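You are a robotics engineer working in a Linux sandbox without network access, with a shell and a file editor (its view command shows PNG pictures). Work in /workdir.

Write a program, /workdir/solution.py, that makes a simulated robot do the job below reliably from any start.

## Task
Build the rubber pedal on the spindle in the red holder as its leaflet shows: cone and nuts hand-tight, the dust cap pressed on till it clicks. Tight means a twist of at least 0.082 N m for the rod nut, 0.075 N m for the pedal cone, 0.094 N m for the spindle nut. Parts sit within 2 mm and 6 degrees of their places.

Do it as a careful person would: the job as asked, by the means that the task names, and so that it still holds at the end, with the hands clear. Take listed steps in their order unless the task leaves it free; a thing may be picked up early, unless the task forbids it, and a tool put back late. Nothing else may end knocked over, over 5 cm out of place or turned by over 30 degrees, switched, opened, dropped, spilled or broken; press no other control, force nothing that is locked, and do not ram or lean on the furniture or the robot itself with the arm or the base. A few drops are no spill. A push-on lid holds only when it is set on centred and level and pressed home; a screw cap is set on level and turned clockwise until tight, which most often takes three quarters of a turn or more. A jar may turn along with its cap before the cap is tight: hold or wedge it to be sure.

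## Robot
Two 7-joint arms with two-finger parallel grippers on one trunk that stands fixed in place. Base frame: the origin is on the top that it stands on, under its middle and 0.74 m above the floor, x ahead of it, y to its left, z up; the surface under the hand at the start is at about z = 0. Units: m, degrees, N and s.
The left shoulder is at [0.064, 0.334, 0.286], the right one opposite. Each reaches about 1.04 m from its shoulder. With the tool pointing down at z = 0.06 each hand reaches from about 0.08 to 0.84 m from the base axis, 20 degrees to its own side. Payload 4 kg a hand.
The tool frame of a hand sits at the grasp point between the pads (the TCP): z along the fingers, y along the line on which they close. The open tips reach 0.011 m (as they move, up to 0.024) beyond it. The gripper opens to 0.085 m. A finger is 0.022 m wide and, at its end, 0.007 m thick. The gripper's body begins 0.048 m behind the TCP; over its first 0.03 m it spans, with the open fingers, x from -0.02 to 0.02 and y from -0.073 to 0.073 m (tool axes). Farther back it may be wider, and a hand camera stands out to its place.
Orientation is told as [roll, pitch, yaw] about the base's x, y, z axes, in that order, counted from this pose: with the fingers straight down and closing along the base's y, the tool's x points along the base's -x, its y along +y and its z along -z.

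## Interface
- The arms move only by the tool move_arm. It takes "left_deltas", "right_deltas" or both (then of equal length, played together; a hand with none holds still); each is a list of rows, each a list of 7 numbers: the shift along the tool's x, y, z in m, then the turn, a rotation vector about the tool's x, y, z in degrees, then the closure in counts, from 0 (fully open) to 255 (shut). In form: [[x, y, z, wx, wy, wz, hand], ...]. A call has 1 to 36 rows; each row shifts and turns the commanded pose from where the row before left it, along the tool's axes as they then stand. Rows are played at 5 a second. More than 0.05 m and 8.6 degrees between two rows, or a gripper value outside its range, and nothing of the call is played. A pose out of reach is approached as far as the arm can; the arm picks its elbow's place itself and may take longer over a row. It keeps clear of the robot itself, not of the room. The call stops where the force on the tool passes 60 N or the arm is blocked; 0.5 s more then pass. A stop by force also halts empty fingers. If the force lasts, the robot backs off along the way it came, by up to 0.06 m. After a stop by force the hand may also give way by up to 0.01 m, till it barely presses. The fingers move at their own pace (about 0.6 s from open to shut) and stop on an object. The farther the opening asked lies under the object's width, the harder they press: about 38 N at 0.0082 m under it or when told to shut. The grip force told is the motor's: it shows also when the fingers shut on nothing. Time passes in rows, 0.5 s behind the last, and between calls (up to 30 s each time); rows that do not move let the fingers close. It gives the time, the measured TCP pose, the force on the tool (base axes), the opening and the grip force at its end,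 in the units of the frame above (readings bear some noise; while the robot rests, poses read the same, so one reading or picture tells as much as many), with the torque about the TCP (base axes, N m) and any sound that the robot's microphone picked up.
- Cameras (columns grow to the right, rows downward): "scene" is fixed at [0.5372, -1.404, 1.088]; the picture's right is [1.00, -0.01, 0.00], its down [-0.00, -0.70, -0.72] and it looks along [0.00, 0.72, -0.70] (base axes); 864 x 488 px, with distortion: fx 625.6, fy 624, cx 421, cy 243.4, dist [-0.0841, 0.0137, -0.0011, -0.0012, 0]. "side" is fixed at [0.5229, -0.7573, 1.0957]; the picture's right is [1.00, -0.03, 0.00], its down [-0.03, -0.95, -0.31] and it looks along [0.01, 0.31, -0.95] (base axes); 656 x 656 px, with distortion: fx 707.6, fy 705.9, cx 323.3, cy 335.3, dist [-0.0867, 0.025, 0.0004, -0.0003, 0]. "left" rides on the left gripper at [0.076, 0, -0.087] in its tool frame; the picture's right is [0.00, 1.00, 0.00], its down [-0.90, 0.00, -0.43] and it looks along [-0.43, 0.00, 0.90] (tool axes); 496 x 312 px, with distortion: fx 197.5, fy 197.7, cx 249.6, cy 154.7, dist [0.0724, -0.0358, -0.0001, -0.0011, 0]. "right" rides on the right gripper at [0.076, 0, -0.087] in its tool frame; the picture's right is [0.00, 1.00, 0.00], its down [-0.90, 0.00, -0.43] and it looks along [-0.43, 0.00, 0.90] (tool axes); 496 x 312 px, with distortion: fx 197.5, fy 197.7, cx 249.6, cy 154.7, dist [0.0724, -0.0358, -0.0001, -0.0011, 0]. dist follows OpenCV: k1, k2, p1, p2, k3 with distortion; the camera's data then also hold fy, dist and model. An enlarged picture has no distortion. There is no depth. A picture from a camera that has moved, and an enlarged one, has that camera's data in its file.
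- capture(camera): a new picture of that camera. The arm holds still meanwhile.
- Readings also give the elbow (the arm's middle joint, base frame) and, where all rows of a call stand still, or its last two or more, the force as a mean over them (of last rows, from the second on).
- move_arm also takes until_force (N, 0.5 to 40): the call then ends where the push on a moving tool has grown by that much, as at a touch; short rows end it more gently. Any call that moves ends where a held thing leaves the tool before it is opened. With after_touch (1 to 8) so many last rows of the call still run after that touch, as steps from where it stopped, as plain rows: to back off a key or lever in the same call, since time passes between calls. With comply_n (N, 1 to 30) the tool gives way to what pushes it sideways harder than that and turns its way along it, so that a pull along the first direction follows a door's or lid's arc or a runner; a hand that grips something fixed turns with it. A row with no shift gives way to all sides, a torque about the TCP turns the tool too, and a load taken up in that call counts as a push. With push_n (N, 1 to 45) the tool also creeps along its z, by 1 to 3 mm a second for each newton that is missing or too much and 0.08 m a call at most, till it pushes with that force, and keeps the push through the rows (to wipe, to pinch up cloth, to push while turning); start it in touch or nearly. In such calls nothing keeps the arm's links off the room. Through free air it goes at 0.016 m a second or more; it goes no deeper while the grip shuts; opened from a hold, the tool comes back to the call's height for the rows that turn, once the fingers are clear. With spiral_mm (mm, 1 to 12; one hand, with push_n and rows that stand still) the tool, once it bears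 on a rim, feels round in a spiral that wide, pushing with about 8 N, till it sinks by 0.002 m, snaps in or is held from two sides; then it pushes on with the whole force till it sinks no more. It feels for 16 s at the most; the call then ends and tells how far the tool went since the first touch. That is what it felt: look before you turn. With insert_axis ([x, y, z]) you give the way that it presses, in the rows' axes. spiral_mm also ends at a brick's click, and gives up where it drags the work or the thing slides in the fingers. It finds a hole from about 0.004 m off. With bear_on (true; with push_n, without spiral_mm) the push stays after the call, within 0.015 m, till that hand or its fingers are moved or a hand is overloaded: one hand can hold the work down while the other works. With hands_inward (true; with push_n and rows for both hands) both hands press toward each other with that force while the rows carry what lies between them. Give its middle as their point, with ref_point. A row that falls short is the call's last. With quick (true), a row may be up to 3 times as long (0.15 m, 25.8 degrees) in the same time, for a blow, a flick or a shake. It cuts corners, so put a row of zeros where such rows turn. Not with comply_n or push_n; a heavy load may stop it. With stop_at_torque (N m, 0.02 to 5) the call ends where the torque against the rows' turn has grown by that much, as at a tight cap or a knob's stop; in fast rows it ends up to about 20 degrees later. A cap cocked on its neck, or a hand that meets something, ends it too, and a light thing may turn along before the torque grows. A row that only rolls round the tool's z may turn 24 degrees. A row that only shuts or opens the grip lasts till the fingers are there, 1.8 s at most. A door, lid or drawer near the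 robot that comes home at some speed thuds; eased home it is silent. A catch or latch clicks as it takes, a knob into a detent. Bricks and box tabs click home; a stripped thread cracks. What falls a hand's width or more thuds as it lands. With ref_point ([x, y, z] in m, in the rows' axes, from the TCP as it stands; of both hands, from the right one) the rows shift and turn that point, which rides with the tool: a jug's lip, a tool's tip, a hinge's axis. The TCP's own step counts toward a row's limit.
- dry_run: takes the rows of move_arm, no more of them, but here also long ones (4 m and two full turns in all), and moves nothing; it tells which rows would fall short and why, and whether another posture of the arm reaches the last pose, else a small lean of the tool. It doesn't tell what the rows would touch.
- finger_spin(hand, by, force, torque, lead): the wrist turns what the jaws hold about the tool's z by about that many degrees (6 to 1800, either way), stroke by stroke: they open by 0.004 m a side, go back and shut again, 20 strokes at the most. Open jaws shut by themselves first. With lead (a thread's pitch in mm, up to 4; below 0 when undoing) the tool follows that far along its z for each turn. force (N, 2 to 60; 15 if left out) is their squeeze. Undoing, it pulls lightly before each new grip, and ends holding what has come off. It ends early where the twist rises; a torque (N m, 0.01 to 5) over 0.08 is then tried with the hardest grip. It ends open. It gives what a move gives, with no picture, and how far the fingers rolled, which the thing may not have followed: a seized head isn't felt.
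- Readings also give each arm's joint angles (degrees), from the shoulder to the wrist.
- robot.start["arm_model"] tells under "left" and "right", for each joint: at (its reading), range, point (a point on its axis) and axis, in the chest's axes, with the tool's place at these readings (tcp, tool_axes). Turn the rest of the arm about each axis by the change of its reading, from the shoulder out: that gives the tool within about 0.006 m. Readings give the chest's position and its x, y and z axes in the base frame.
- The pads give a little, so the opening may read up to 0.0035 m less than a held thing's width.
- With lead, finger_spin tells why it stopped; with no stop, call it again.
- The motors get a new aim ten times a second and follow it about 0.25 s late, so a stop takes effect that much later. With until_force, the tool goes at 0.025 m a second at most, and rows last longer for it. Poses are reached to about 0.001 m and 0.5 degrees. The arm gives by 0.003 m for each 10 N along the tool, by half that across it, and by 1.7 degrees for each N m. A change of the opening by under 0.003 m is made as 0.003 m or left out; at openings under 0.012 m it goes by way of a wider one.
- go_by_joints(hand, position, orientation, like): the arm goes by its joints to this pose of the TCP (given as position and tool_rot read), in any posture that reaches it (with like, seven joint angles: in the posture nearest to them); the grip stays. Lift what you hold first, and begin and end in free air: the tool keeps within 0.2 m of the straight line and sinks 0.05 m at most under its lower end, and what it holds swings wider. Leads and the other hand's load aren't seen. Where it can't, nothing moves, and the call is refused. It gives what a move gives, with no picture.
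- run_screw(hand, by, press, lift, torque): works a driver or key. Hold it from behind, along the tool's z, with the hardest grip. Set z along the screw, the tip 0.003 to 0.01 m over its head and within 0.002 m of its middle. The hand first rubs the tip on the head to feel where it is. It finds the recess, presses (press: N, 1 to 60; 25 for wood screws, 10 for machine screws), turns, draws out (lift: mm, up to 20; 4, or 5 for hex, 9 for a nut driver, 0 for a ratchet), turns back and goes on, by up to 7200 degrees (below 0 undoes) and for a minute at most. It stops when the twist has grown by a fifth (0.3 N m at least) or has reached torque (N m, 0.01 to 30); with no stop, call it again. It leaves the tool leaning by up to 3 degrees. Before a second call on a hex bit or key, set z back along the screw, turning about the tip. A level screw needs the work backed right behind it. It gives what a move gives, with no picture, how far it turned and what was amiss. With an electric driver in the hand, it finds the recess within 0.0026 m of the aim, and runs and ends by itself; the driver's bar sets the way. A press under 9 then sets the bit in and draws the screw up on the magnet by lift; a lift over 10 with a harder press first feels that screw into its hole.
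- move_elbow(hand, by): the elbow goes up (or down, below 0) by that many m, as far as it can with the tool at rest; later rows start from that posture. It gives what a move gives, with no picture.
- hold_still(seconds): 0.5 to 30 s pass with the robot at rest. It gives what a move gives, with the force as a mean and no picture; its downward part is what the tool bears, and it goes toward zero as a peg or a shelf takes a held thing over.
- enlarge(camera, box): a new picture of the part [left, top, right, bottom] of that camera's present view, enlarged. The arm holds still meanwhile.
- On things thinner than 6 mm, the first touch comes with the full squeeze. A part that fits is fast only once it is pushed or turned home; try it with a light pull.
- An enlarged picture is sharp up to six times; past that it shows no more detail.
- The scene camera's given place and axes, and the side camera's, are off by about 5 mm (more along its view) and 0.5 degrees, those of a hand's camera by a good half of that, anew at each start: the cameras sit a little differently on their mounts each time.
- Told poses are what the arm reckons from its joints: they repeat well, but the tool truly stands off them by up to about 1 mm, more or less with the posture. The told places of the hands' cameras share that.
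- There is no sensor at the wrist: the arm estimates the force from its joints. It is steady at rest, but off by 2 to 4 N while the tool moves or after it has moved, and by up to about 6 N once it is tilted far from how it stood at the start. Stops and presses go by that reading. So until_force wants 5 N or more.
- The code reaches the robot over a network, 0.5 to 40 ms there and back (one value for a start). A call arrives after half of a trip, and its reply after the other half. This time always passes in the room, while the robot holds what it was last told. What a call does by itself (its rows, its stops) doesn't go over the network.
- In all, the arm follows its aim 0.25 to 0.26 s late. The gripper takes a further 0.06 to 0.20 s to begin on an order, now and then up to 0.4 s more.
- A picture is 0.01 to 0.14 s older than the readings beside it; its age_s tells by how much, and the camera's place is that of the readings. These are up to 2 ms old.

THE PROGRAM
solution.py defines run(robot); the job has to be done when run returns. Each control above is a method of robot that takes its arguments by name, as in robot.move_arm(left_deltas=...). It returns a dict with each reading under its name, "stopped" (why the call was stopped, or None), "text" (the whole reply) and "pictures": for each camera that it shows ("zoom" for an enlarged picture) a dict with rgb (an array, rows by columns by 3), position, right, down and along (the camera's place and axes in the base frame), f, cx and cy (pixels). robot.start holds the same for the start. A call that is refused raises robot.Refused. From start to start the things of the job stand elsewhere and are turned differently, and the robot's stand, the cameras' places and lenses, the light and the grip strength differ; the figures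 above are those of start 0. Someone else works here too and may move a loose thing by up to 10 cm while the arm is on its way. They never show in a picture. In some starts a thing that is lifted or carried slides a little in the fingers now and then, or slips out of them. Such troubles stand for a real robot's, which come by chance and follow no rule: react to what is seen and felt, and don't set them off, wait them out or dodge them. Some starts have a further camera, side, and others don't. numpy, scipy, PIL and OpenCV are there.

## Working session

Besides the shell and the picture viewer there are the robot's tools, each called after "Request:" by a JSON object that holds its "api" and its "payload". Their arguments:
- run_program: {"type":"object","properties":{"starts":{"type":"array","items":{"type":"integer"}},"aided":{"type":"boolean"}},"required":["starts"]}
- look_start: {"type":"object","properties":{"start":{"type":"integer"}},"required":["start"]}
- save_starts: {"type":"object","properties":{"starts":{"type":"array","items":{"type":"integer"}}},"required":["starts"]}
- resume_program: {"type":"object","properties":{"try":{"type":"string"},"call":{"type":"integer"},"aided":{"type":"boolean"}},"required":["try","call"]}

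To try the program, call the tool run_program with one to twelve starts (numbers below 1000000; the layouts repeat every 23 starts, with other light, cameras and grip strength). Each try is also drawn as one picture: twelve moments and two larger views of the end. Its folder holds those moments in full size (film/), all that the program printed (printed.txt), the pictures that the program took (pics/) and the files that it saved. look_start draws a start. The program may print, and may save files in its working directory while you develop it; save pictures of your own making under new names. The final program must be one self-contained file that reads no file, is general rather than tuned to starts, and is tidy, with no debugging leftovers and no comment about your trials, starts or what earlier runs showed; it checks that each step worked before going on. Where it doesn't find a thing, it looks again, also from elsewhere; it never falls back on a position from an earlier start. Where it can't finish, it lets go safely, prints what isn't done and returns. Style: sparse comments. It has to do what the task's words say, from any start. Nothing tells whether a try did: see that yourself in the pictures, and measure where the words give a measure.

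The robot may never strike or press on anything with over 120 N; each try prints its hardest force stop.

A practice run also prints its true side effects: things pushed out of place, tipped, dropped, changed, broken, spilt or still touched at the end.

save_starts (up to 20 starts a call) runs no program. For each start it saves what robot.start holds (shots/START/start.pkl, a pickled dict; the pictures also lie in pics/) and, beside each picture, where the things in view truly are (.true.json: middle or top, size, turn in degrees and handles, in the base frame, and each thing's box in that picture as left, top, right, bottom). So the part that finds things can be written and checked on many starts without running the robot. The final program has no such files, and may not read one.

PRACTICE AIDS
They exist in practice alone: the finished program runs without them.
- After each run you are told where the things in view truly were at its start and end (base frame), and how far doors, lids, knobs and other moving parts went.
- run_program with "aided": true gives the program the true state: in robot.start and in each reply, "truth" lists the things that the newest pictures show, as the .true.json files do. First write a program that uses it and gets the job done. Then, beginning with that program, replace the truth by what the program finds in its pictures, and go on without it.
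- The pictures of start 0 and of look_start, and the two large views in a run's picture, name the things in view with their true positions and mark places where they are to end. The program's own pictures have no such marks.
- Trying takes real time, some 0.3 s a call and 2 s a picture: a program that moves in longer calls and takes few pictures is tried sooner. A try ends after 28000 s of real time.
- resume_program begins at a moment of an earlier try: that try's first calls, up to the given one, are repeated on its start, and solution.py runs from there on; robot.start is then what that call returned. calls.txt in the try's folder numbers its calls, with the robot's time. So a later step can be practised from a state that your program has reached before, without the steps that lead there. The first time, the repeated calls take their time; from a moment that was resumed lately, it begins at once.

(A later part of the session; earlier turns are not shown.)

Request:
{"api": "run_program", "payload": {"starts": [24,25,26,27,28,29,30,31,32,33,35,36], "aided": true}}

```text
start 24: the program ran to its end; ended at 1256 s after 979 calls; force stops 0; side effects: none; picture: runs/034_start24/film.png
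truly, at the start (base frame, m): dust seal middle [0.433, -0.249, 0.021], turned -61.0 degrees; pedal ball race middle [0.453, -0.285, 0.021], turned -61.0 degrees; inner plate middle [0.554, -0.396, 0.043], turned -134.0 degrees; pedal barrel middle [0.52, -0.225, 0.033], turned 160.0 degrees; tread block middle [0.476, -0.123, 0.033], turned -42.0 degrees; tread block middle [0.525, -0.008, 0.033], turned -139.0 degrees; pedal reflector middle [0.784, -0.333, 0.031], turned -35.0 degrees; pedal reflector middle [0.825, -0.361, 0.031], turned -35.0 degrees; outer plate middle [0.921, -0.482, 0.014], turned -54.0 degrees; race cup middle [0.669, -0.439, 0.005], turned 24.0 degrees; pedal ball race middle [0.473, -0.322, 0.021], turned -61.0 degrees; brass washer middle [0.493, -0.359, 0.02], turned -61.0 degrees; rod nut middle [0.733, -0.394, 0.004], turned -49.0 degrees; rod nut middle [0.592, -0.214, 0.004], turned -95.0 degrees; pedal cone middle [0.656, -0.193, 0.007], turned -68.0 degrees; spindle nut middle [0.709, -0.67, 0.004], turned -121.0 degrees
truly, at the end (base frame, m): 
CRASH error("OpenCV(4.12.0) /io/opencv/modules/imgproc/src/imgwarp.cpp:1713: error: (-215:Assertion failed

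start 25: the program ran to its end; ended at 218 s after 204 calls; force stops 0; side effects: none; picture: runs/034_start25/film.png
truly, at the start (base frame, m): dust seal middle [0.411, -0.263, 0.021], turned -50.0 degrees; pedal ball race middle [0.438, -0.295, 0.021], turned -50.0 degrees; inner plate middle [0.712, -0.455, 0.043], turned 42.0 degrees; pedal barrel middle [0.59, -0.508, 0.033], turned -18.0 degrees; tread block middle [0.533, -0.418, 0.033], turned 98.0 degrees; tread block middle [0.604, -0.115, 0.033], turned 137.0 degrees; pedal reflector middle [0.77, -0.33, 0.031], turned -72.0 degrees; pedal reflector middle [0.785, -0.377, 0.031], turned -72.0 degrees; outer plate middle [0.918, -0.447, 0.014], turned -59.0 degrees; race cup middle [1.012, -0.367, 0.005], turned 37.0 degrees; pedal ball race middle [0.465, -0.327, 0.021], turned -50.0 degrees; brass washer middle [0.492, -0.36, 0.02], turned -50.0 degrees; rod nut middle [0.629, -0.411, 0.004], turned 131.0 degrees; rod nut middle [0.759, -0.531, 0.004], turned 128.0 degrees; pedal cone middle [0.55, -0.18, 0.007], turned 74.0 degrees; spindle nut middle [0.606, -0.549, 0.004], turned -180.0 degrees
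truly, at the end (base frame, m): dust seal middle [0.411, -0.263, 0.021], turned -50.0 degrees; pedal ball race middle [0.438, -0.295, 0.021], turned -50.0 degrees; inner plate middle [0.712, -0.455, 0.043], turned 42.0 degrees; pedal barrel middle [0.59, -0.508, 0.033], turned -18.0 degrees; tread block middle [0.533, -0.418, 0.033], turned 98.0 degrees; tread block middle [0.604, -0.115, 0.033], turned 137.0 degrees; pedal reflector middle [0.77, -0.33, 0.031], turned -72.0 degrees; pedal reflector middle [0.785, -0.377, 0.031], turned -72.0 degrees; outer plate middle [0.918, -0.447, 0.014], turned -59.0 degrees; race cup middle [1.012, -0.367, 0.005], turned 37.0 degrees; pedal ball race middle [0.465, -0.327, 0.021], turned -50.0 degrees; brass washer middle [0.492, -0.36, 0.02], turned -50.0 degrees; rod nut middle [0.629, -0.411, 0.004], turned 131.0 degrees; rod nut middle [0.759, -0.531, 0.004], turned 128.0 degrees; pedal cone middle [0.574, -0.205, 0.009], turned 45.0 degrees; spindle nut middle [0.606, -0.549, 0.004], turned -180.0 degrees
CRASH error("OpenCV(4.12.0) /io/opencv/modules/imgproc/src/imgwarp.cpp:1713: error: (-215:Assertion failed

start 26: the program ran to its end; ended at 1882 s after 1109 calls; force stops 0; side effects: none; picture: runs/034_start26/film.png
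truly, at the start (base frame, m): dust seal middle [0.362, -0.256, 0.021], turned -45.0 degrees; pedal ball race middle [0.392, -0.286, 0.021], turned -45.0 degrees; inner plate middle [0.58, -0.245, 0.043], turned -150.0 degrees; pedal barrel middle [0.725, -0.394, 0.033], turned 149.0 degrees; tread block middle [0.575, -0.353, 0.033], turned -53.0 degrees; tread block middle [0.373, -0.174, 0.033], turned 59.0 degrees; pedal reflector middle [0.782, -0.331, 0.031], turned -45.0 degrees; pedal reflector middle [0.817, -0.367, 0.031], turned -45.0 degrees; outer plate middle [0.906, -0.485, 0.014], turned -39.0 degrees; race cup middle [0.524, -0.457, 0.005], turned -112.0 degrees; pedal ball race middle [0.421, -0.315, 0.021], turned -45.0 degrees; brass washer middle [0.451, -0.345, 0.02], turned -45.0 degrees; rod nut middle [0.482, -0.177, 0.004], turned 124.0 degrees; rod nut middle [0.609, -0.136, 0.004], turned 168.0 degrees; pedal cone middle [0.633, -0.538, 0.007], turned -125.0 degrees; spindle nut middle [0.655, -0.205, 0.004], turned 11.0 degrees
truly, at the end (base frame, m): dust seal middle [0.362, -0.256, 0.021], turned -45.0 degrees; pedal ball race middle [0.392, -0.286, 0.021], turned -45.0 degrees; inner plate middle [0.58, -0.245, 0.043], turned -150.0 degrees; pedal barrel middle [0.725, -0.394, 0.033], turned 149.0 degrees; tread block middle [0.555, -0.509, 0.013], turned -41.0 degrees; tread block middle [0.373, -0.174, 0.033], turned 59.0 degrees; pedal reflector middle [0.782, -0.332, 0.031], turned -45.0 degrees; pedal reflector middle [0.818, -0.367, 0.031], turned -45.0 degrees; outer plate middle [0.906, -0.485, 0.014], turned -39.0 degrees; race cup middle [0.524, -0.457, 0.005], turned -112.0 degrees; pedal ball race middle [0.559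, -0.347, 0.002], turned -52.0 degrees; brass washer middle [0.451, -0.345, 0.02], turned -45.0 degrees; rod nut middle [0.482, -0.177, 0.004], turned 124.0 degrees; rod nut middle [0.609, -0.136, 0.004], turned 168.0 degrees; pedal cone middle [0.633, -0.538, 0.007], turned -125.0 degrees; spindle nut middle [0.7, -0.473, 0.004], turned -30.0 degrees
CRASH error("OpenCV(4.12.0) /io/opencv/modules/imgproc/src/imgwarp.cpp:1713: error: (-215:Assertion failed

start 27: the program ran to its end; ended at 294 s after 270 calls; force stops 0; side effects: none; picture: runs/034_start27/film.png
truly, at the start (base frame, m): dust seal middle [0.358, -0.239, 0.021], turned -40.0 degrees; pedal ball race middle [0.39, -0.266, 0.021], turned -40.0 degrees; inner plate middle [0.524, -0.125, 0.043], turned 109.0 degrees; pedal barrel middle [0.599, -0.241, 0.033], turned 49.0 degrees; tread block middle [0.503, -0.274, 0.033], turned -18.0 degrees; tread block middle [0.568, -0.344, 0.033], turned 163.0 degrees; pedal reflector middle [0.72, -0.266, 0.031], turned -49.0 degrees; pedal reflector middle [0.753, -0.304, 0.031], turned -49.0 degrees; outer plate middle [0.842, -0.567, 0.014], turned -10.0 degrees; race cup middle [0.692, -0.563, 0.005], turned -165.0 degrees; pedal ball race middle [0.422, -0.293, 0.021], turned -40.0 degrees; brass washer middle [0.454, -0.32, 0.02], turned -40.0 degrees; rod nut middle [0.515, -0.226, 0.004], turned 110.0 degrees; rod nut middle [0.998, -0.404, 0.004], turned -169.0 degrees; pedal cone middle [0.815, -0.365, 0.007], turned -169.0 degrees; spindle nut middle [0.551, -0.474, 0.004], turned -132.0 degrees
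truly, at the end (base frame, m): dust seal middle [0.358, -0.239, 0.021], turned -40.0 degrees; pedal ball race middle [0.39, -0.266, 0.021], turned -40.0 degrees; inner plate middle [0.524, -0.125, 0.043], turned 109.0 degrees; pedal barrel middle [0.599, -0.241, 0.033], turned 49.0 degrees; tread block middle [0.503, -0.274, 0.033], turned -18.0 degrees; tread block middle [0.568, -0.344, 0.033], turned 163.0 degrees; pedal reflector middle [0.72, -0.266, 0.031], turned -49.0 degrees; pedal reflector middle [0.753, -0.304, 0.031], turned -49.0 degrees; outer plate middle [0.842, -0.567, 0.014], turned -10.0 degrees; race cup middle [0.691, -0.547, 0.013], turned 23.0 degrees; pedal ball race middle [0.422, -0.293, 0.021], turned -40.0 degrees; brass washer middle [0.454, -0.32, 0.02], turned -40.0 degrees; rod nut middle [0.515, -0.226, 0.004], turned 110.0 degrees; rod nut middle [0.998, -0.404, 0.004], turned -169.0 degrees; pedal cone middle [0.815, -0.365, 0.007], turned -169.0 degrees; spindle nut middle [0.551, -0.474, 0.004], turned -132.0 degrees
CRASH error("OpenCV(4.12.0) /io/opencv/modules/imgproc/src/imgwarp.cpp:1713: error: (-215:Assertion failed

start 28: the program ran to its end; ended at 351 s after 325 calls; force stops 0; side effects: none; picture: runs/034_start28/film.png
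truly, at the start (base frame, m): dust seal middle [0.39, -0.269, 0.021], turned -44.0 degrees; pedal ball race middle [0.421, -0.298, 0.021], turned -44.0 degrees; inner plate middle [0.544, -0.083, 0.043], turned 68.0 degrees; pedal barrel middle [0.555, -0.433, 0.033], turned -150.0 degrees; tread block middle [0.514, -0.298, 0.033], turned -46.0 degrees; tread block middle [0.57, 0.046, 0.033], turned -160.0 degrees; pedal reflector middle [0.771, -0.397, 0.031], turned -43.0 degrees; pedal reflector middle [0.807, -0.431, 0.031], turned -43.0 degrees; outer plate middle [0.858, -0.505, 0.014], turned -49.0 degrees; race cup middle [0.745, -0.34, 0.005], turned -64.0 degrees; pedal ball race middle [0.451, -0.327, 0.021], turned -44.0 degrees; brass washer middle [0.481, -0.357, 0.02], turned -44.0 degrees; rod nut middle [0.686, -0.217, 0.004], turned -97.0 degrees; rod nut middle [0.626, -0.551, 0.004], turned 135.0 degrees; pedal cone middle [0.612, -0.219, 0.007], turned -6.0 degrees; spindle nut middle [0.684, -0.522, 0.004], turned -77.0 degrees
truly, at the end (base frame, m): dust seal middle [0.39, -0.269, 0.021], turned -44.0 degrees; pedal ball race middle [0.421, -0.298, 0.021], turned -44.0 degrees; inner plate middle [0.544, -0.083, 0.043], turned 68.0 degrees; pedal barrel middle [0.555, -0.433, 0.033], turned -150.0 degrees; tread block middle [0.514, -0.298, 0.033], turned -46.0 degrees; tread block middle [0.57, 0.046, 0.033], turned -160.0 degrees; pedal reflector middle [0.771, -0.397, 0.031], turned -43.0 degrees; pedal reflector middle [0.807, -0.431, 0.031], turned -43.0 degrees; outer plate middle [0.858, -0.505, 0.014], turned -49.0 degrees; race cup middle [0.745, -0.34, 0.005], turned -64.0 degrees; pedal ball race middle [0.451, -0.327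, 0.021], turned -44.0 degrees; brass washer middle [0.481, -0.357, 0.02], turned -44.0 degrees; rod nut middle [0.686, -0.217, 0.004], turned -97.0 degrees; rod nut middle [0.626, -0.551, 0.004], turned 135.0 degrees; pedal cone middle [0.585, -0.191, 0.01], turned -15.0 degrees; spindle nut middle [0.684, -0.522, 0.004], turned -77.0 degrees
CRASH error("OpenCV(4.12.0) /io/opencv/modules/imgproc/src/imgwarp.cpp:1713: error: (-215:Assertion failed

start 29: the program ran to its end; ended at 245 s after 211 calls; force stops 0; side effects: none; picture: runs/034_start29/film.png
truly, at the start (base frame, m): dust seal middle [0.385, -0.257, 0.021], turned -22.0 degrees; pedal ball race middle [0.424, -0.272, 0.021], turned -22.0 degrees; inner plate middle [0.649, -0.29, 0.043], turned -5.0 degrees; pedal barrel middle [0.632, -0.213, 0.033], turned 135.0 degrees; tread block middle [0.567, -0.21, 0.033], turned -137.0 degrees; tread block middle [0.613, -0.461, 0.033], turned 45.0 degrees; pedal reflector middle [0.768, -0.45, 0.031], turned -40.0 degrees; pedal reflector middle [0.807, -0.482, 0.031], turned -40.0 degrees; outer plate middle [0.903, -0.532, 0.014], turned -46.0 degrees; race cup middle [0.819, -0.6, 0.005], turned -12.0 degrees; pedal ball race middle [0.463, -0.288, 0.021], turned -22.0 degrees; brass washer middle [0.501, -0.304, 0.02], turned -22.0 degrees; rod nut middle [0.412, -0.437, 0.004], turned -142.0 degrees; rod nut middle [0.735, -0.345, 0.004], turned 33.0 degrees; pedal cone middle [0.721, -0.505, 0.007], turned -132.0 degrees; spindle nut middle [0.571, -0.423, 0.004], turned -136.0 degrees
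truly, at the end (base frame, m): dust seal middle [0.385, -0.257, 0.021], turned -22.0 degrees; pedal ball race middle [0.424, -0.272, 0.021], turned -22.0 degrees; inner plate middle [0.649, -0.29, 0.043], turned -5.0 degrees; pedal barrel middle [0.632, -0.213, 0.033], turned 135.0 degrees; tread block middle [0.567, -0.21, 0.033], turned -137.0 degrees; tread block middle [0.613, -0.461, 0.033], turned 45.0 degrees; pedal reflector middle [0.768, -0.45, 0.031], turned -40.0 degrees; pedal reflector middle [0.807, -0.482, 0.031], turned -40.0 degrees; outer plate middle [0.903, -0.532, 0.014], turned -46.0 degrees; race cup middle [0.819, -0.6, 0.005], turned -12.0 degrees; pedal ball race middle [0.463, -0.288, 0.021], turned -22.0 degrees; brass washer middle [0.501, -0.304, 0.02], turned -22.0 degrees; rod nut middle [0.412, -0.437, 0.004], turned -142.0 degrees; rod nut middle [0.735, -0.345, 0.004], turned 33.0 degrees; pedal cone middle [0.629, -0.559, 0.009], turned 150.0 degrees; spindle nut middle [0.571, -0.423, 0.004], turned -136.0 degrees
CRASH error("OpenCV(4.12.0) /io/opencv/modules/imgproc/src/imgwarp.cpp:1713: error: (-215:Assertion failed

start 30: the program ran to its end; ended at 641 s after 551 calls; force stops 0; side effects: pedal dome on the floor; picture: runs/034_start30/film.png
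truly, at the start (base frame, m): dust seal middle [0.352, -0.278, 0.021], turned -49.0 degrees; pedal ball race middle [0.38, -0.31, 0.021], turned -49.0 degrees; inner plate middle [0.498, -0.422, 0.043], turned -161.0 degrees; pedal barrel middle [0.483, -0.203, 0.033], turned -26.0 degrees; tread block middle [0.521, -0.117, 0.033], turned 94.0 degrees; tread block middle [0.731, -0.227, 0.033], turned -138.0 degrees; pedal reflector middle [0.746, -0.458, 0.031], turned -10.0 degrees; pedal reflector middle [0.796, -0.467, 0.031], turned -10.0 degrees; outer plate middle [0.951, -0.418, 0.014], turned -54.0 degrees; race cup middle [0.923, -0.514, 0.005], turned -97.0 degrees; pedal ball race middle [0.407, -0.342, 0.021], turned -49.0 degrees; brass washer middle [0.435, -0.374, 0.02], turned -49.0 degrees; rod nut middle [0.788, -0.283, 0.004], turned 113.0 degrees; rod nut middle [0.571, -0.497, 0.004], turned 163.0 degrees; pedal cone middle [0.661, -0.22, 0.007], turned -94.0 degrees; spindle nut middle [0.63, -0.521, 0.004], turned -55.0 degrees
truly, at the end (base frame, m): dust seal middle [0.352, -0.278, 0.021], turned -49.0 degrees; pedal ball race middle [0.357, -0.239, 0.008], turned -164.0 degrees; inner plate middle [0.498, -0.422, 0.043], turned -161.0 degrees; pedal barrel middle [0.483, -0.203, 0.033], turned -26.0 degrees; tread block middle [0.521, -0.117, 0.033], turned 94.0 degrees; tread block middle [0.725, -0.223, 0.033], turned -115.0 degrees; pedal reflector middle [0.746, -0.458, 0.031], turned -10.0 degrees; pedal reflector middle [0.796, -0.467, 0.031], turned -10.0 degrees; outer plate middle [0.951, -0.418, 0.014], turned -54.0 degrees; race cup middle [0.923, -0.514, 0.005], turned -97.0 degrees; pedal ball race middle [0.407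, -0.342, 0.021], turned -49.0 degrees; brass washer middle [0.435, -0.374, 0.02], turned -49.0 degrees; rod nut middle [0.779, -0.279, 0.004], turned 103.0 degrees; rod nut middle [0.571, -0.497, 0.004], turned 163.0 degrees; pedal cone middle [0.661, -0.22, 0.007], turned -94.0 degrees; spindle nut middle [0.63, -0.521, 0.004], turned -55.0 degrees
CRASH error("OpenCV(4.12.0) /io/opencv/modules/imgproc/src/imgwarp.cpp:1713: error: (-215:Assertion failed

start 31: the program ran to its end; ended at 600 s after 462 calls; force stops 0; side effects: none; picture: runs/034_start31/film.png
truly, at the start (base frame, m): dust seal middle [0.48, -0.28, 0.021], turned -79.0 degrees; pedal ball race middle [0.488, -0.321, 0.021], turned -79.0 degrees; inner plate middle [0.702, -0.321, 0.043], turned 106.0 degrees; pedal barrel middle [0.463, -0.203, 0.033], turned 85.0 degrees; tread block middle [0.568, -0.071, 0.033], turned -179.0 degrees; tread block middle [0.295, -0.329, 0.033], turned 98.0 degrees; pedal reflector middle [0.783, -0.402, 0.031], turned -66.0 degrees; pedal reflector middle [0.804, -0.447, 0.031], turned -66.0 degrees; outer plate middle [0.886, -0.508, 0.014], turned -18.0 degrees; race cup middle [0.65, -0.525, 0.005], turned -27.0 degrees; pedal ball race middle [0.496, -0.362, 0.021], turned -79.0 degrees; brass washer middle [0.504, -0.404, 0.02], turned -79.0 degrees; rod nut middle [0.564, -0.576, 0.004], turned -114.0 degrees; rod nut middle [0.948, -0.593, 0.004], turned -63.0 degrees; pedal cone middle [0.67, -0.685, 0.007], turned 36.0 degrees; spindle nut middle [0.721, -0.549, 0.004], turned 23.0 degrees
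truly, at the end (base frame, m): dust seal middle [0.48, -0.28, 0.021], turned -79.0 degrees; pedal ball race middle [0.488, -0.321, 0.021], turned -79.0 degrees; inner plate middle [0.702, -0.321, 0.043], turned 106.0 degrees; pedal barrel middle [0.463, -0.203, 0.033], turned 85.0 degrees; tread block middle [0.568, -0.071, 0.033], turned -179.0 degrees; tread block middle [0.295, -0.329, 0.033], turned 98.0 degrees; pedal reflector middle [0.783, -0.402, 0.031], turned -66.0 degrees; pedal reflector middle [0.804, -0.447, 0.031], turned -66.0 degrees; outer plate middle [0.886, -0.508, 0.014], turned -18.0 degrees; race cup middle [0.562, -0.205, 0.013], turned 35.0 degrees; pedal ball race middle [0.496, -0.362, 0.021], turned -79.0 degrees; brass washer middle [0.504, -0.404, 0.02], turned -79.0 degrees; rod nut middle [0.564, -0.576, 0.004], turned -114.0 degrees; rod nut middle [0.948, -0.593, 0.004], turned -63.0 degrees; pedal cone middle [0.67, -0.685, 0.007], turned 36.0 degrees; spindle nut middle [0.719, -0.548, 0.004], turned 26.0 degrees
CRASH error("OpenCV(4.12.0) /io/opencv/modules/imgproc/src/imgwarp.cpp:1713: error: (-215:Assertion failed

start 32: the program ran to its end; ended at 1976 s after 1164 calls; force stops 0; side effects: none; picture: runs/034_start32/film.png
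truly, at the start (base frame, m): dust seal middle [0.336, -0.25, 0.021], turned -46.0 degrees; pedal ball race middle [0.365, -0.28, 0.021], turned -46.0 degrees; inner plate middle [0.554, -0.339, 0.043], turned -36.0 degrees; pedal barrel middle [0.509, -0.172, 0.033], turned -10.0 degrees; tread block middle [0.501, -0.1, 0.033], turned 154.0 degrees; tread block middle [0.497, -0.258, 0.033], turned 119.0 degrees; pedal reflector middle [0.754, -0.372, 0.031], turned -68.0 degrees; pedal reflector middle [0.773, -0.419, 0.031], turned -68.0 degrees; outer plate middle [0.889, -0.46, 0.014], turned -45.0 degrees; race cup middle [0.64, -0.446, 0.005], turned 68.0 degrees; pedal ball race middle [0.394, -0.31, 0.021], turned -46.0 degrees; brass washer middle [0.423, -0.34, 0.02], turned -46.0 degrees; rod nut middle [0.579, -0.105, 0.004], turned -173.0 degrees; rod nut middle [0.968, -0.435, 0.004], turned 128.0 degrees; pedal cone middle [0.702, -0.481, 0.007], turned -130.0 degrees; spindle nut middle [0.766, -0.653, 0.004], turned 26.0 degrees
truly, at the end (base frame, m): dust seal middle [0.772, -0.517, 0.002], turned 17.0 degrees; pedal ball race middle [0.365, -0.279, 0.021], turned -44.0 degrees; inner plate middle [0.553, -0.338, 0.043], turned -34.0 degrees; pedal barrel middle [0.509, -0.172, 0.033], turned -10.0 degrees; tread block middle [0.501, -0.1, 0.033], turned 154.0 degrees; tread block middle [0.474, -0.248, 0.033], turned 75.0 degrees; pedal reflector middle [0.754, -0.372, 0.031], turned -68.0 degrees; pedal reflector middle [0.773, -0.419, 0.031], turned -68.0 degrees; outer plate middle [0.889, -0.46, 0.014], turned -45.0 degrees; race cup middle [0.602, -0.46, 0.005], turned -55.0 degrees; pedal ball race middle [0.394, -0.31, 0.021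], turned -46.0 degrees; brass washer middle [0.423, -0.34, 0.02], turned -46.0 degrees; rod nut middle [0.579, -0.105, 0.004], turned -173.0 degrees; rod nut middle [0.968, -0.435, 0.004], turned 128.0 degrees; pedal cone middle [0.687, -0.46, 0.007], turned -125.0 degrees; spindle nut middle [0.701, -0.56, 0.004], turned -30.0 degrees

start 33: the program ran to its end; ended at 2076 s after 1341 calls; force stops 0; side effects: none; picture: runs/034_start33/film.png
truly, at the start (base frame, m): dust seal middle [0.449, -0.184, 0.021], turned -61.0 degrees; pedal ball race middle [0.47, -0.221, 0.021], turned -61.0 degrees; inner plate middle [0.632, -0.426, 0.043], turned -59.0 degrees; pedal barrel middle [0.508, -0.087, 0.033], turned -157.0 degrees; tread block middle [0.705, -0.219, 0.033], turned -10.0 degrees; tread block middle [0.545, -0.192, 0.033], turned 44.0 degrees; pedal reflector middle [0.739, -0.295, 0.031], turned -48.0 degrees; pedal reflector middle [0.773, -0.332, 0.031], turned -48.0 degrees; outer plate middle [0.904, -0.505, 0.014], turned -26.0 degrees; race cup middle [0.743, -0.552, 0.005], turned -88.0 degrees; pedal ball race middle [0.49, -0.257, 0.021], turned -61.0 degrees; brass washer middle [0.511, -0.294, 0.02], turned -61.0 degrees; rod nut middle [0.746, -0.381, 0.004], turned 159.0 degrees; rod nut middle [0.48, -0.425, 0.004], turned 105.0 degrees; pedal cone middle [0.957, -0.478, 0.007], turned 123.0 degrees; spindle nut middle [0.44, -0.299, 0.004], turned 91.0 degrees
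truly, at the end (base frame, m): dust seal middle [0.449, -0.184, 0.021], turned -61.0 degrees; pedal ball race middle [0.469, -0.221, 0.021], turned -61.0 degrees; inner plate middle [0.632, -0.427, 0.043], turned -58.0 degrees; pedal barrel middle [0.742, -0.46, 0.033], turned -116.0 degrees; tread block middle [0.705, -0.219, 0.033], turned -10.0 degrees; tread block middle [0.545, -0.192, 0.033], turned 44.0 degrees; pedal reflector middle [0.739, -0.295, 0.031], turned -48.0 degrees; pedal reflector middle [0.773, -0.332, 0.031], turned -48.0 degrees; outer plate middle [0.904, -0.505, 0.014], turned -26.0 degrees; race cup middle [0.743, -0.552, 0.005], turned -88.0 degrees; pedal ball race middle [0.49, -0.257, 0.021], turned -61.0 degrees; brass washer middle [0.511, -0.294, 0.02], turned -61.0 degrees; rod nut middle [0.746, -0.381, 0.004], turned 159.0 degrees; rod nut middle [0.48, -0.425, 0.004], turned 105.0 degrees; pedal cone middle [0.957, -0.478, 0.007], turned 123.0 degrees; spindle nut middle [0.44, -0.299, 0.004], turned 91.0 degrees

start 35: the program ran to its end; ended at 1419 s after 1004 calls; force stops 0; side effects: pedal block0 on the floor; picture: runs/034_start35/film.png
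truly, at the start (base frame, m): dust seal middle [0.435, -0.324, 0.021], turned -45.0 degrees; pedal ball race middle [0.465, -0.353, 0.021], turned -45.0 degrees; inner plate middle [0.547, -0.155, 0.043], turned -81.0 degrees; pedal barrel middle [0.395, -0.241, 0.033], turned -61.0 degrees; tread block middle [0.469, -0.208, 0.033], turned 76.0 degrees; tread block middle [0.687, -0.172, 0.033], turned 151.0 degrees; pedal reflector middle [0.812, -0.326, 0.031], turned -39.0 degrees; pedal reflector middle [0.851, -0.358, 0.031], turned -39.0 degrees; outer plate middle [0.72, -0.456, 0.014], turned -53.0 degrees; race cup middle [0.613, -0.423, 0.005], turned -171.0 degrees; pedal ball race middle [0.495, -0.383, 0.021], turned -45.0 degrees; brass washer middle [0.525, -0.412, 0.02], turned -45.0 degrees; rod nut middle [0.729, -0.542, 0.004], turned 15.0 degrees; rod nut middle [0.774, -0.396, 0.004], turned -12.0 degrees; pedal cone middle [0.59, -0.26, 0.007], turned -171.0 degrees; spindle nut middle [0.598, -0.466, 0.004], turned 48.0 degrees
truly, at the end (base frame, m): dust seal middle [0.441, -0.328, 0.021], turned -44.0 degrees; pedal ball race middle [0.471, -0.357, 0.021], turned -44.0 degrees; inner plate middle [0.547, -0.155, 0.043], turned -81.0 degrees; pedal barrel middle [0.395, -0.241, 0.033], turned -61.0 degrees; tread block middle [-0.145, -0.691, -0.727], turned 90.0 degrees; tread block middle [0.687, -0.172, 0.033], turned 151.0 degrees; pedal reflector middle [0.812, -0.326, 0.031], turned -39.0 degrees; pedal reflector middle [0.851, -0.358, 0.031], turned -39.0 degrees; outer plate middle [0.72, -0.456, 0.014], turned -53.0 degrees; race cup middle [0.613, -0.423, 0.005], turned -171.0 degrees; pedal ball race middle [0.506, -0.388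, 0.02], turned -57.0 degrees; brass washer middle [0.541, -0.4, 0.011], turned 9.0 degrees; rod nut middle [0.729, -0.542, 0.004], turned 15.0 degrees; rod nut middle [0.774, -0.396, 0.004], turned -12.0 degrees; pedal cone middle [0.59, -0.26, 0.007], turned -171.0 degrees; spindle nut middle [0.598, -0.466, 0.004], turned 48.0 degrees
CRASH error("OpenCV(4.12.0) /io/opencv/modules/imgproc/src/imgwarp.cpp:1713: error: (-215:Assertion failed

start 36: the program ran to its end; ended at 1504 s after 1115 calls; force stops 3, the hardest at 60 N; side effects: none; picture: runs/034_start36/film.png
truly, at the start (base frame, m): dust seal middle [0.321, -0.236, 0.021], turned -37.0 degrees; pedal ball race middle [0.354, -0.261, 0.021], turned -37.0 degrees; inner plate middle [0.472, -0.112, 0.043], turned 135.0 degrees; pedal barrel middle [0.494, -0.265, 0.033], turned -16.0 degrees; tread block middle [0.553, -0.522, 0.033], turned -7.0 degrees; tread block middle [0.579, -0.362, 0.033], turned -127.0 degrees; pedal reflector middle [0.734, -0.387, 0.031], turned -66.0 degrees; pedal reflector middle [0.755, -0.433, 0.031], turned -66.0 degrees; outer plate middle [0.828, -0.492, 0.014], turned -34.0 degrees; race cup middle [0.883, -0.443, 0.005], turned 50.0 degrees; pedal ball race middle [0.388, -0.287, 0.021], turned -37.0 degrees; brass washer middle [0.421, -0.313, 0.02], turned -37.0 degrees; rod nut middle [0.524, -0.317, 0.004], turned -35.0 degrees; rod nut middle [0.615, -0.576, 0.004], turned -166.0 degrees; pedal cone middle [0.808, -0.368, 0.007], turned 45.0 degrees; spindle nut middle [0.566, -0.479, 0.004], turned -133.0 degrees
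truly, at the end (base frame, m): dust seal middle [0.321, -0.236, 0.021], turned -37.0 degrees; pedal ball race middle [0.354, -0.261, 0.021], turned -37.0 degrees; inner plate middle [0.472, -0.112, 0.043], turned 135.0 degrees; pedal barrel middle [0.494, -0.265, 0.033], turned -16.0 degrees; tread block middle [0.553, -0.522, 0.033], turned -7.0 degrees; tread block middle [0.579, -0.362, 0.033], turned -127.0 degrees; pedal reflector middle [0.736, -0.39, 0.031], turned -65.0 degrees; pedal reflector middle [0.757, -0.436, 0.031], turned -65.0 degrees; outer plate middle [0.828, -0.492, 0.014], turned -34.0 degrees; race cup middle [0.739, -0.329, 0.005], turned 144.0 degrees; pedal ball race middle [0.388, -0.287, 0.021], turned -37.0 degrees; brass washer middle [0.421, -0.313, 0.02], turned -37.0 degrees; rod nut middle [0.524, -0.317, 0.004], turned -35.0 degrees; rod nut middle [0.615, -0.576, 0.004], turned -166.0 degrees; pedal cone middle [0.709, -0.369, 0.007], turned 35.0 degrees; spindle nut middle [0.566, -0.479, 0.004], turned -133.0 degrees
CRASH error("OpenCV(4.12.0) /io/opencv/modules/imgproc/src/imgwarp.cpp:1713: error: (-215:Assertion failed
```

```bash
cd /workdir; grep -h -A22 CRASH runs/034_start25/log.txt | cut -c1-160 | tail -16; for s in 24 26 27 28 29 30 31 35 36; do grep -A30 CRASH runs/034_start$s/log.txt | grep "in [a-z_]*$" | awk '{printf "%s ",$NF}'; echo; done; grep -h RESULT runs/034_*/log.txt | awk '{print}' | cut -d' ' -f3- | sort | awk '{printf "%s; ",$0}'
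```

```text
    self.find_again(part)
    ~~~~~~~~~~~~~~~^^^^^^
  File "solution.py", line 1174, in find_again
    if part.lost and not any(self.examine(part, point) for point in self.arrivals(views, part.kind.upright.radius)):
                                                                    ~~~~~~~~~~~~~^^^^^^^^^^^^^^^^^^^^^^^^^^^^^^^^^
  File "solution.py", line 1116, in arrivals
    changed, free = (sample(cv2.GaussianBlur(mask, (0, 0), max(5, radius / 2)), uv) for mask in self.changes(before, now))
    ^^^^^^^^^^^^^
  File "solution.py", line 1116, in <genexpr>
    changed, free = (sample(cv2.GaussianBlur(mask, (0, 0), max(5, radius / 2)), uv) for mask in self.changes(before, now))
                     ~~~~~~^^^^^^^^^^^^^^^^^^^^^^^^^^^^^^^^^^^^^^^^^^^^^^^^^^^^^^^^
  File "solution.py", line 274, in sample
    out = cv2.remap(image, flat[..., 0], flat[..., 1], cv2.INTER_LINEAR, borderMode=cv2.BORDER_REPLICATE)
cv2.error: OpenCV(4.12.0) /io/opencv/modules/imgproc/src/imgwarp.cpp:1713: error: (-215:Assertion failed) dst.cols < SHRT_MAX && dst.rows < SHRT_MAX && src.cols


run fetch fetch find_again arrivals sample 
run fetch fetch find_again arrivals sample 
run fetch fetch find_again arrivals sample 
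run fetch fetch find_again arrivals sample 
run fetch fetch find_again arrivals sample 
run fetch fetch find_again arrivals sample 
run fetch fetch find_again arrivals sample 
run fetch fetch find_again arrivals sample 
run fetch fetch find_again arrivals sample 
  ok=fetch(part); tr=nearest(part.kind,hand.pose.p); log('RESULT',part.kind.name,mode,'ok' if ok else 'FAIL',f'{time.time()-t:.0f}s',tr and tr['tilt']);   ok=fetch(part); tr=nearest(part.kind,hand.pose.p); log('RESULT',part.kind.name,mode,'ok' if ok else 'FAIL',f'{time.time()-t:.0f}s',tr and tr['tilt']);   ok=fetch(part); tr=nearest(part.kind,hand.pose.p); log('RESULT',part.kind.name,mode,'ok' if ok else 'FAIL',f'{time.time()-t:.0f}s',tr and tr['tilt']);   ok=fetch(part); tr=nearest(part.kind,hand.pose.p); log('RESULT',part.kind.name,mode,'ok' if ok else 'FAIL',f'{time.time()-t:.0f}s',tr and tr['tilt']);   ok=fetch(part); tr=nearest(part.kind,hand.pose.p); log('RESULT',part.kind.name,mode,'ok' if ok else 'FAIL',f'{time.time()-t:.0f}s',tr and tr['tilt']);   ok=fetch(part); tr=nearest(part.kind,hand.pose.p); log('RESULT',part.kind.name,mode,'ok' if ok else 'FAIL',f'{time.time()-t:.0f}s',tr and tr['tilt']);   ok=fetch(part); tr=nearest(part.kind,hand.pose.p); log('RESULT',part.kind.name,mode,'ok' if ok else 'FAIL',f'{time.time()-t:.0f}s',tr and tr['tilt']);   ok=fetch(part); tr=nearest(part.kind,hand.pose.p); log('RESULT',part.kind.name,mode,'ok' if ok else 'FAIL',f'{time.time()-t:.0f}s',tr and tr['tilt']);   ok=fetch(part); tr=nearest(part.kind,hand.pose.p); log('RESULT',part.kind.name,mode,'ok' if ok else 'FAIL',f'{time.time()-t:.0f}s',tr and tr['tilt']);   ok=fetch(part); tr=nearest(part.kind,hand.pose.p); log('RESULT',part.kind.name,mode,'ok' if ok else 'FAIL',f'{time.time()-t:.0f}s',tr and tr['tilt']); ball race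 high ok 59s 180; ball race high ok 61s None; barrel edge ok 1254s 90; barrel high ok 99s 0; brass washer high FAIL 361s 180; cone high ok 366s 0; cone high ok 66s 0; cone high ok 98s 0; cone invert ok 111s 1; dust cap edge ok 13s None; dust cap edge ok 556s None; dust cap edge ok 569s None; dust cap high ok 179s None; dust cap high ok 186s None; dust cap high ok 195s None; dust cap high ok 219s None; dust cap high ok 267s None; dust cap high ok 401s None; dust cap high ok 914s None; dust cap invert ok 335s None; dust cap invert ok 343s None; dust cap invert ok 412s None; dust cap invert ok 419s None; dust cap invert ok 462s None; race cup edge ok 301s 0; race cup high FAIL 1177s 180; race cup high ok 116s 0; race cup high ok 271s 1; race cup high ok 63s 1; race cup high ok 66s 1; race cup invert ok 227s 0; race cup invert ok 291s 0; race cup invert ok 291s 1; reflector edge ok 71s None; reflector high ok 270s None; rod nut edge ok 60s 180; rod nut edge ok 63s None; rod nut high ok 114s 0; rod nut high ok 65s None; spindle nut edge ok 144s 0; spindle nut high ok 53s 0; spindle nut high ok 58s 0; spindle nut high ok 60s 0; tread block high ok 154s 1; tread block high ok 49s 0; 
```

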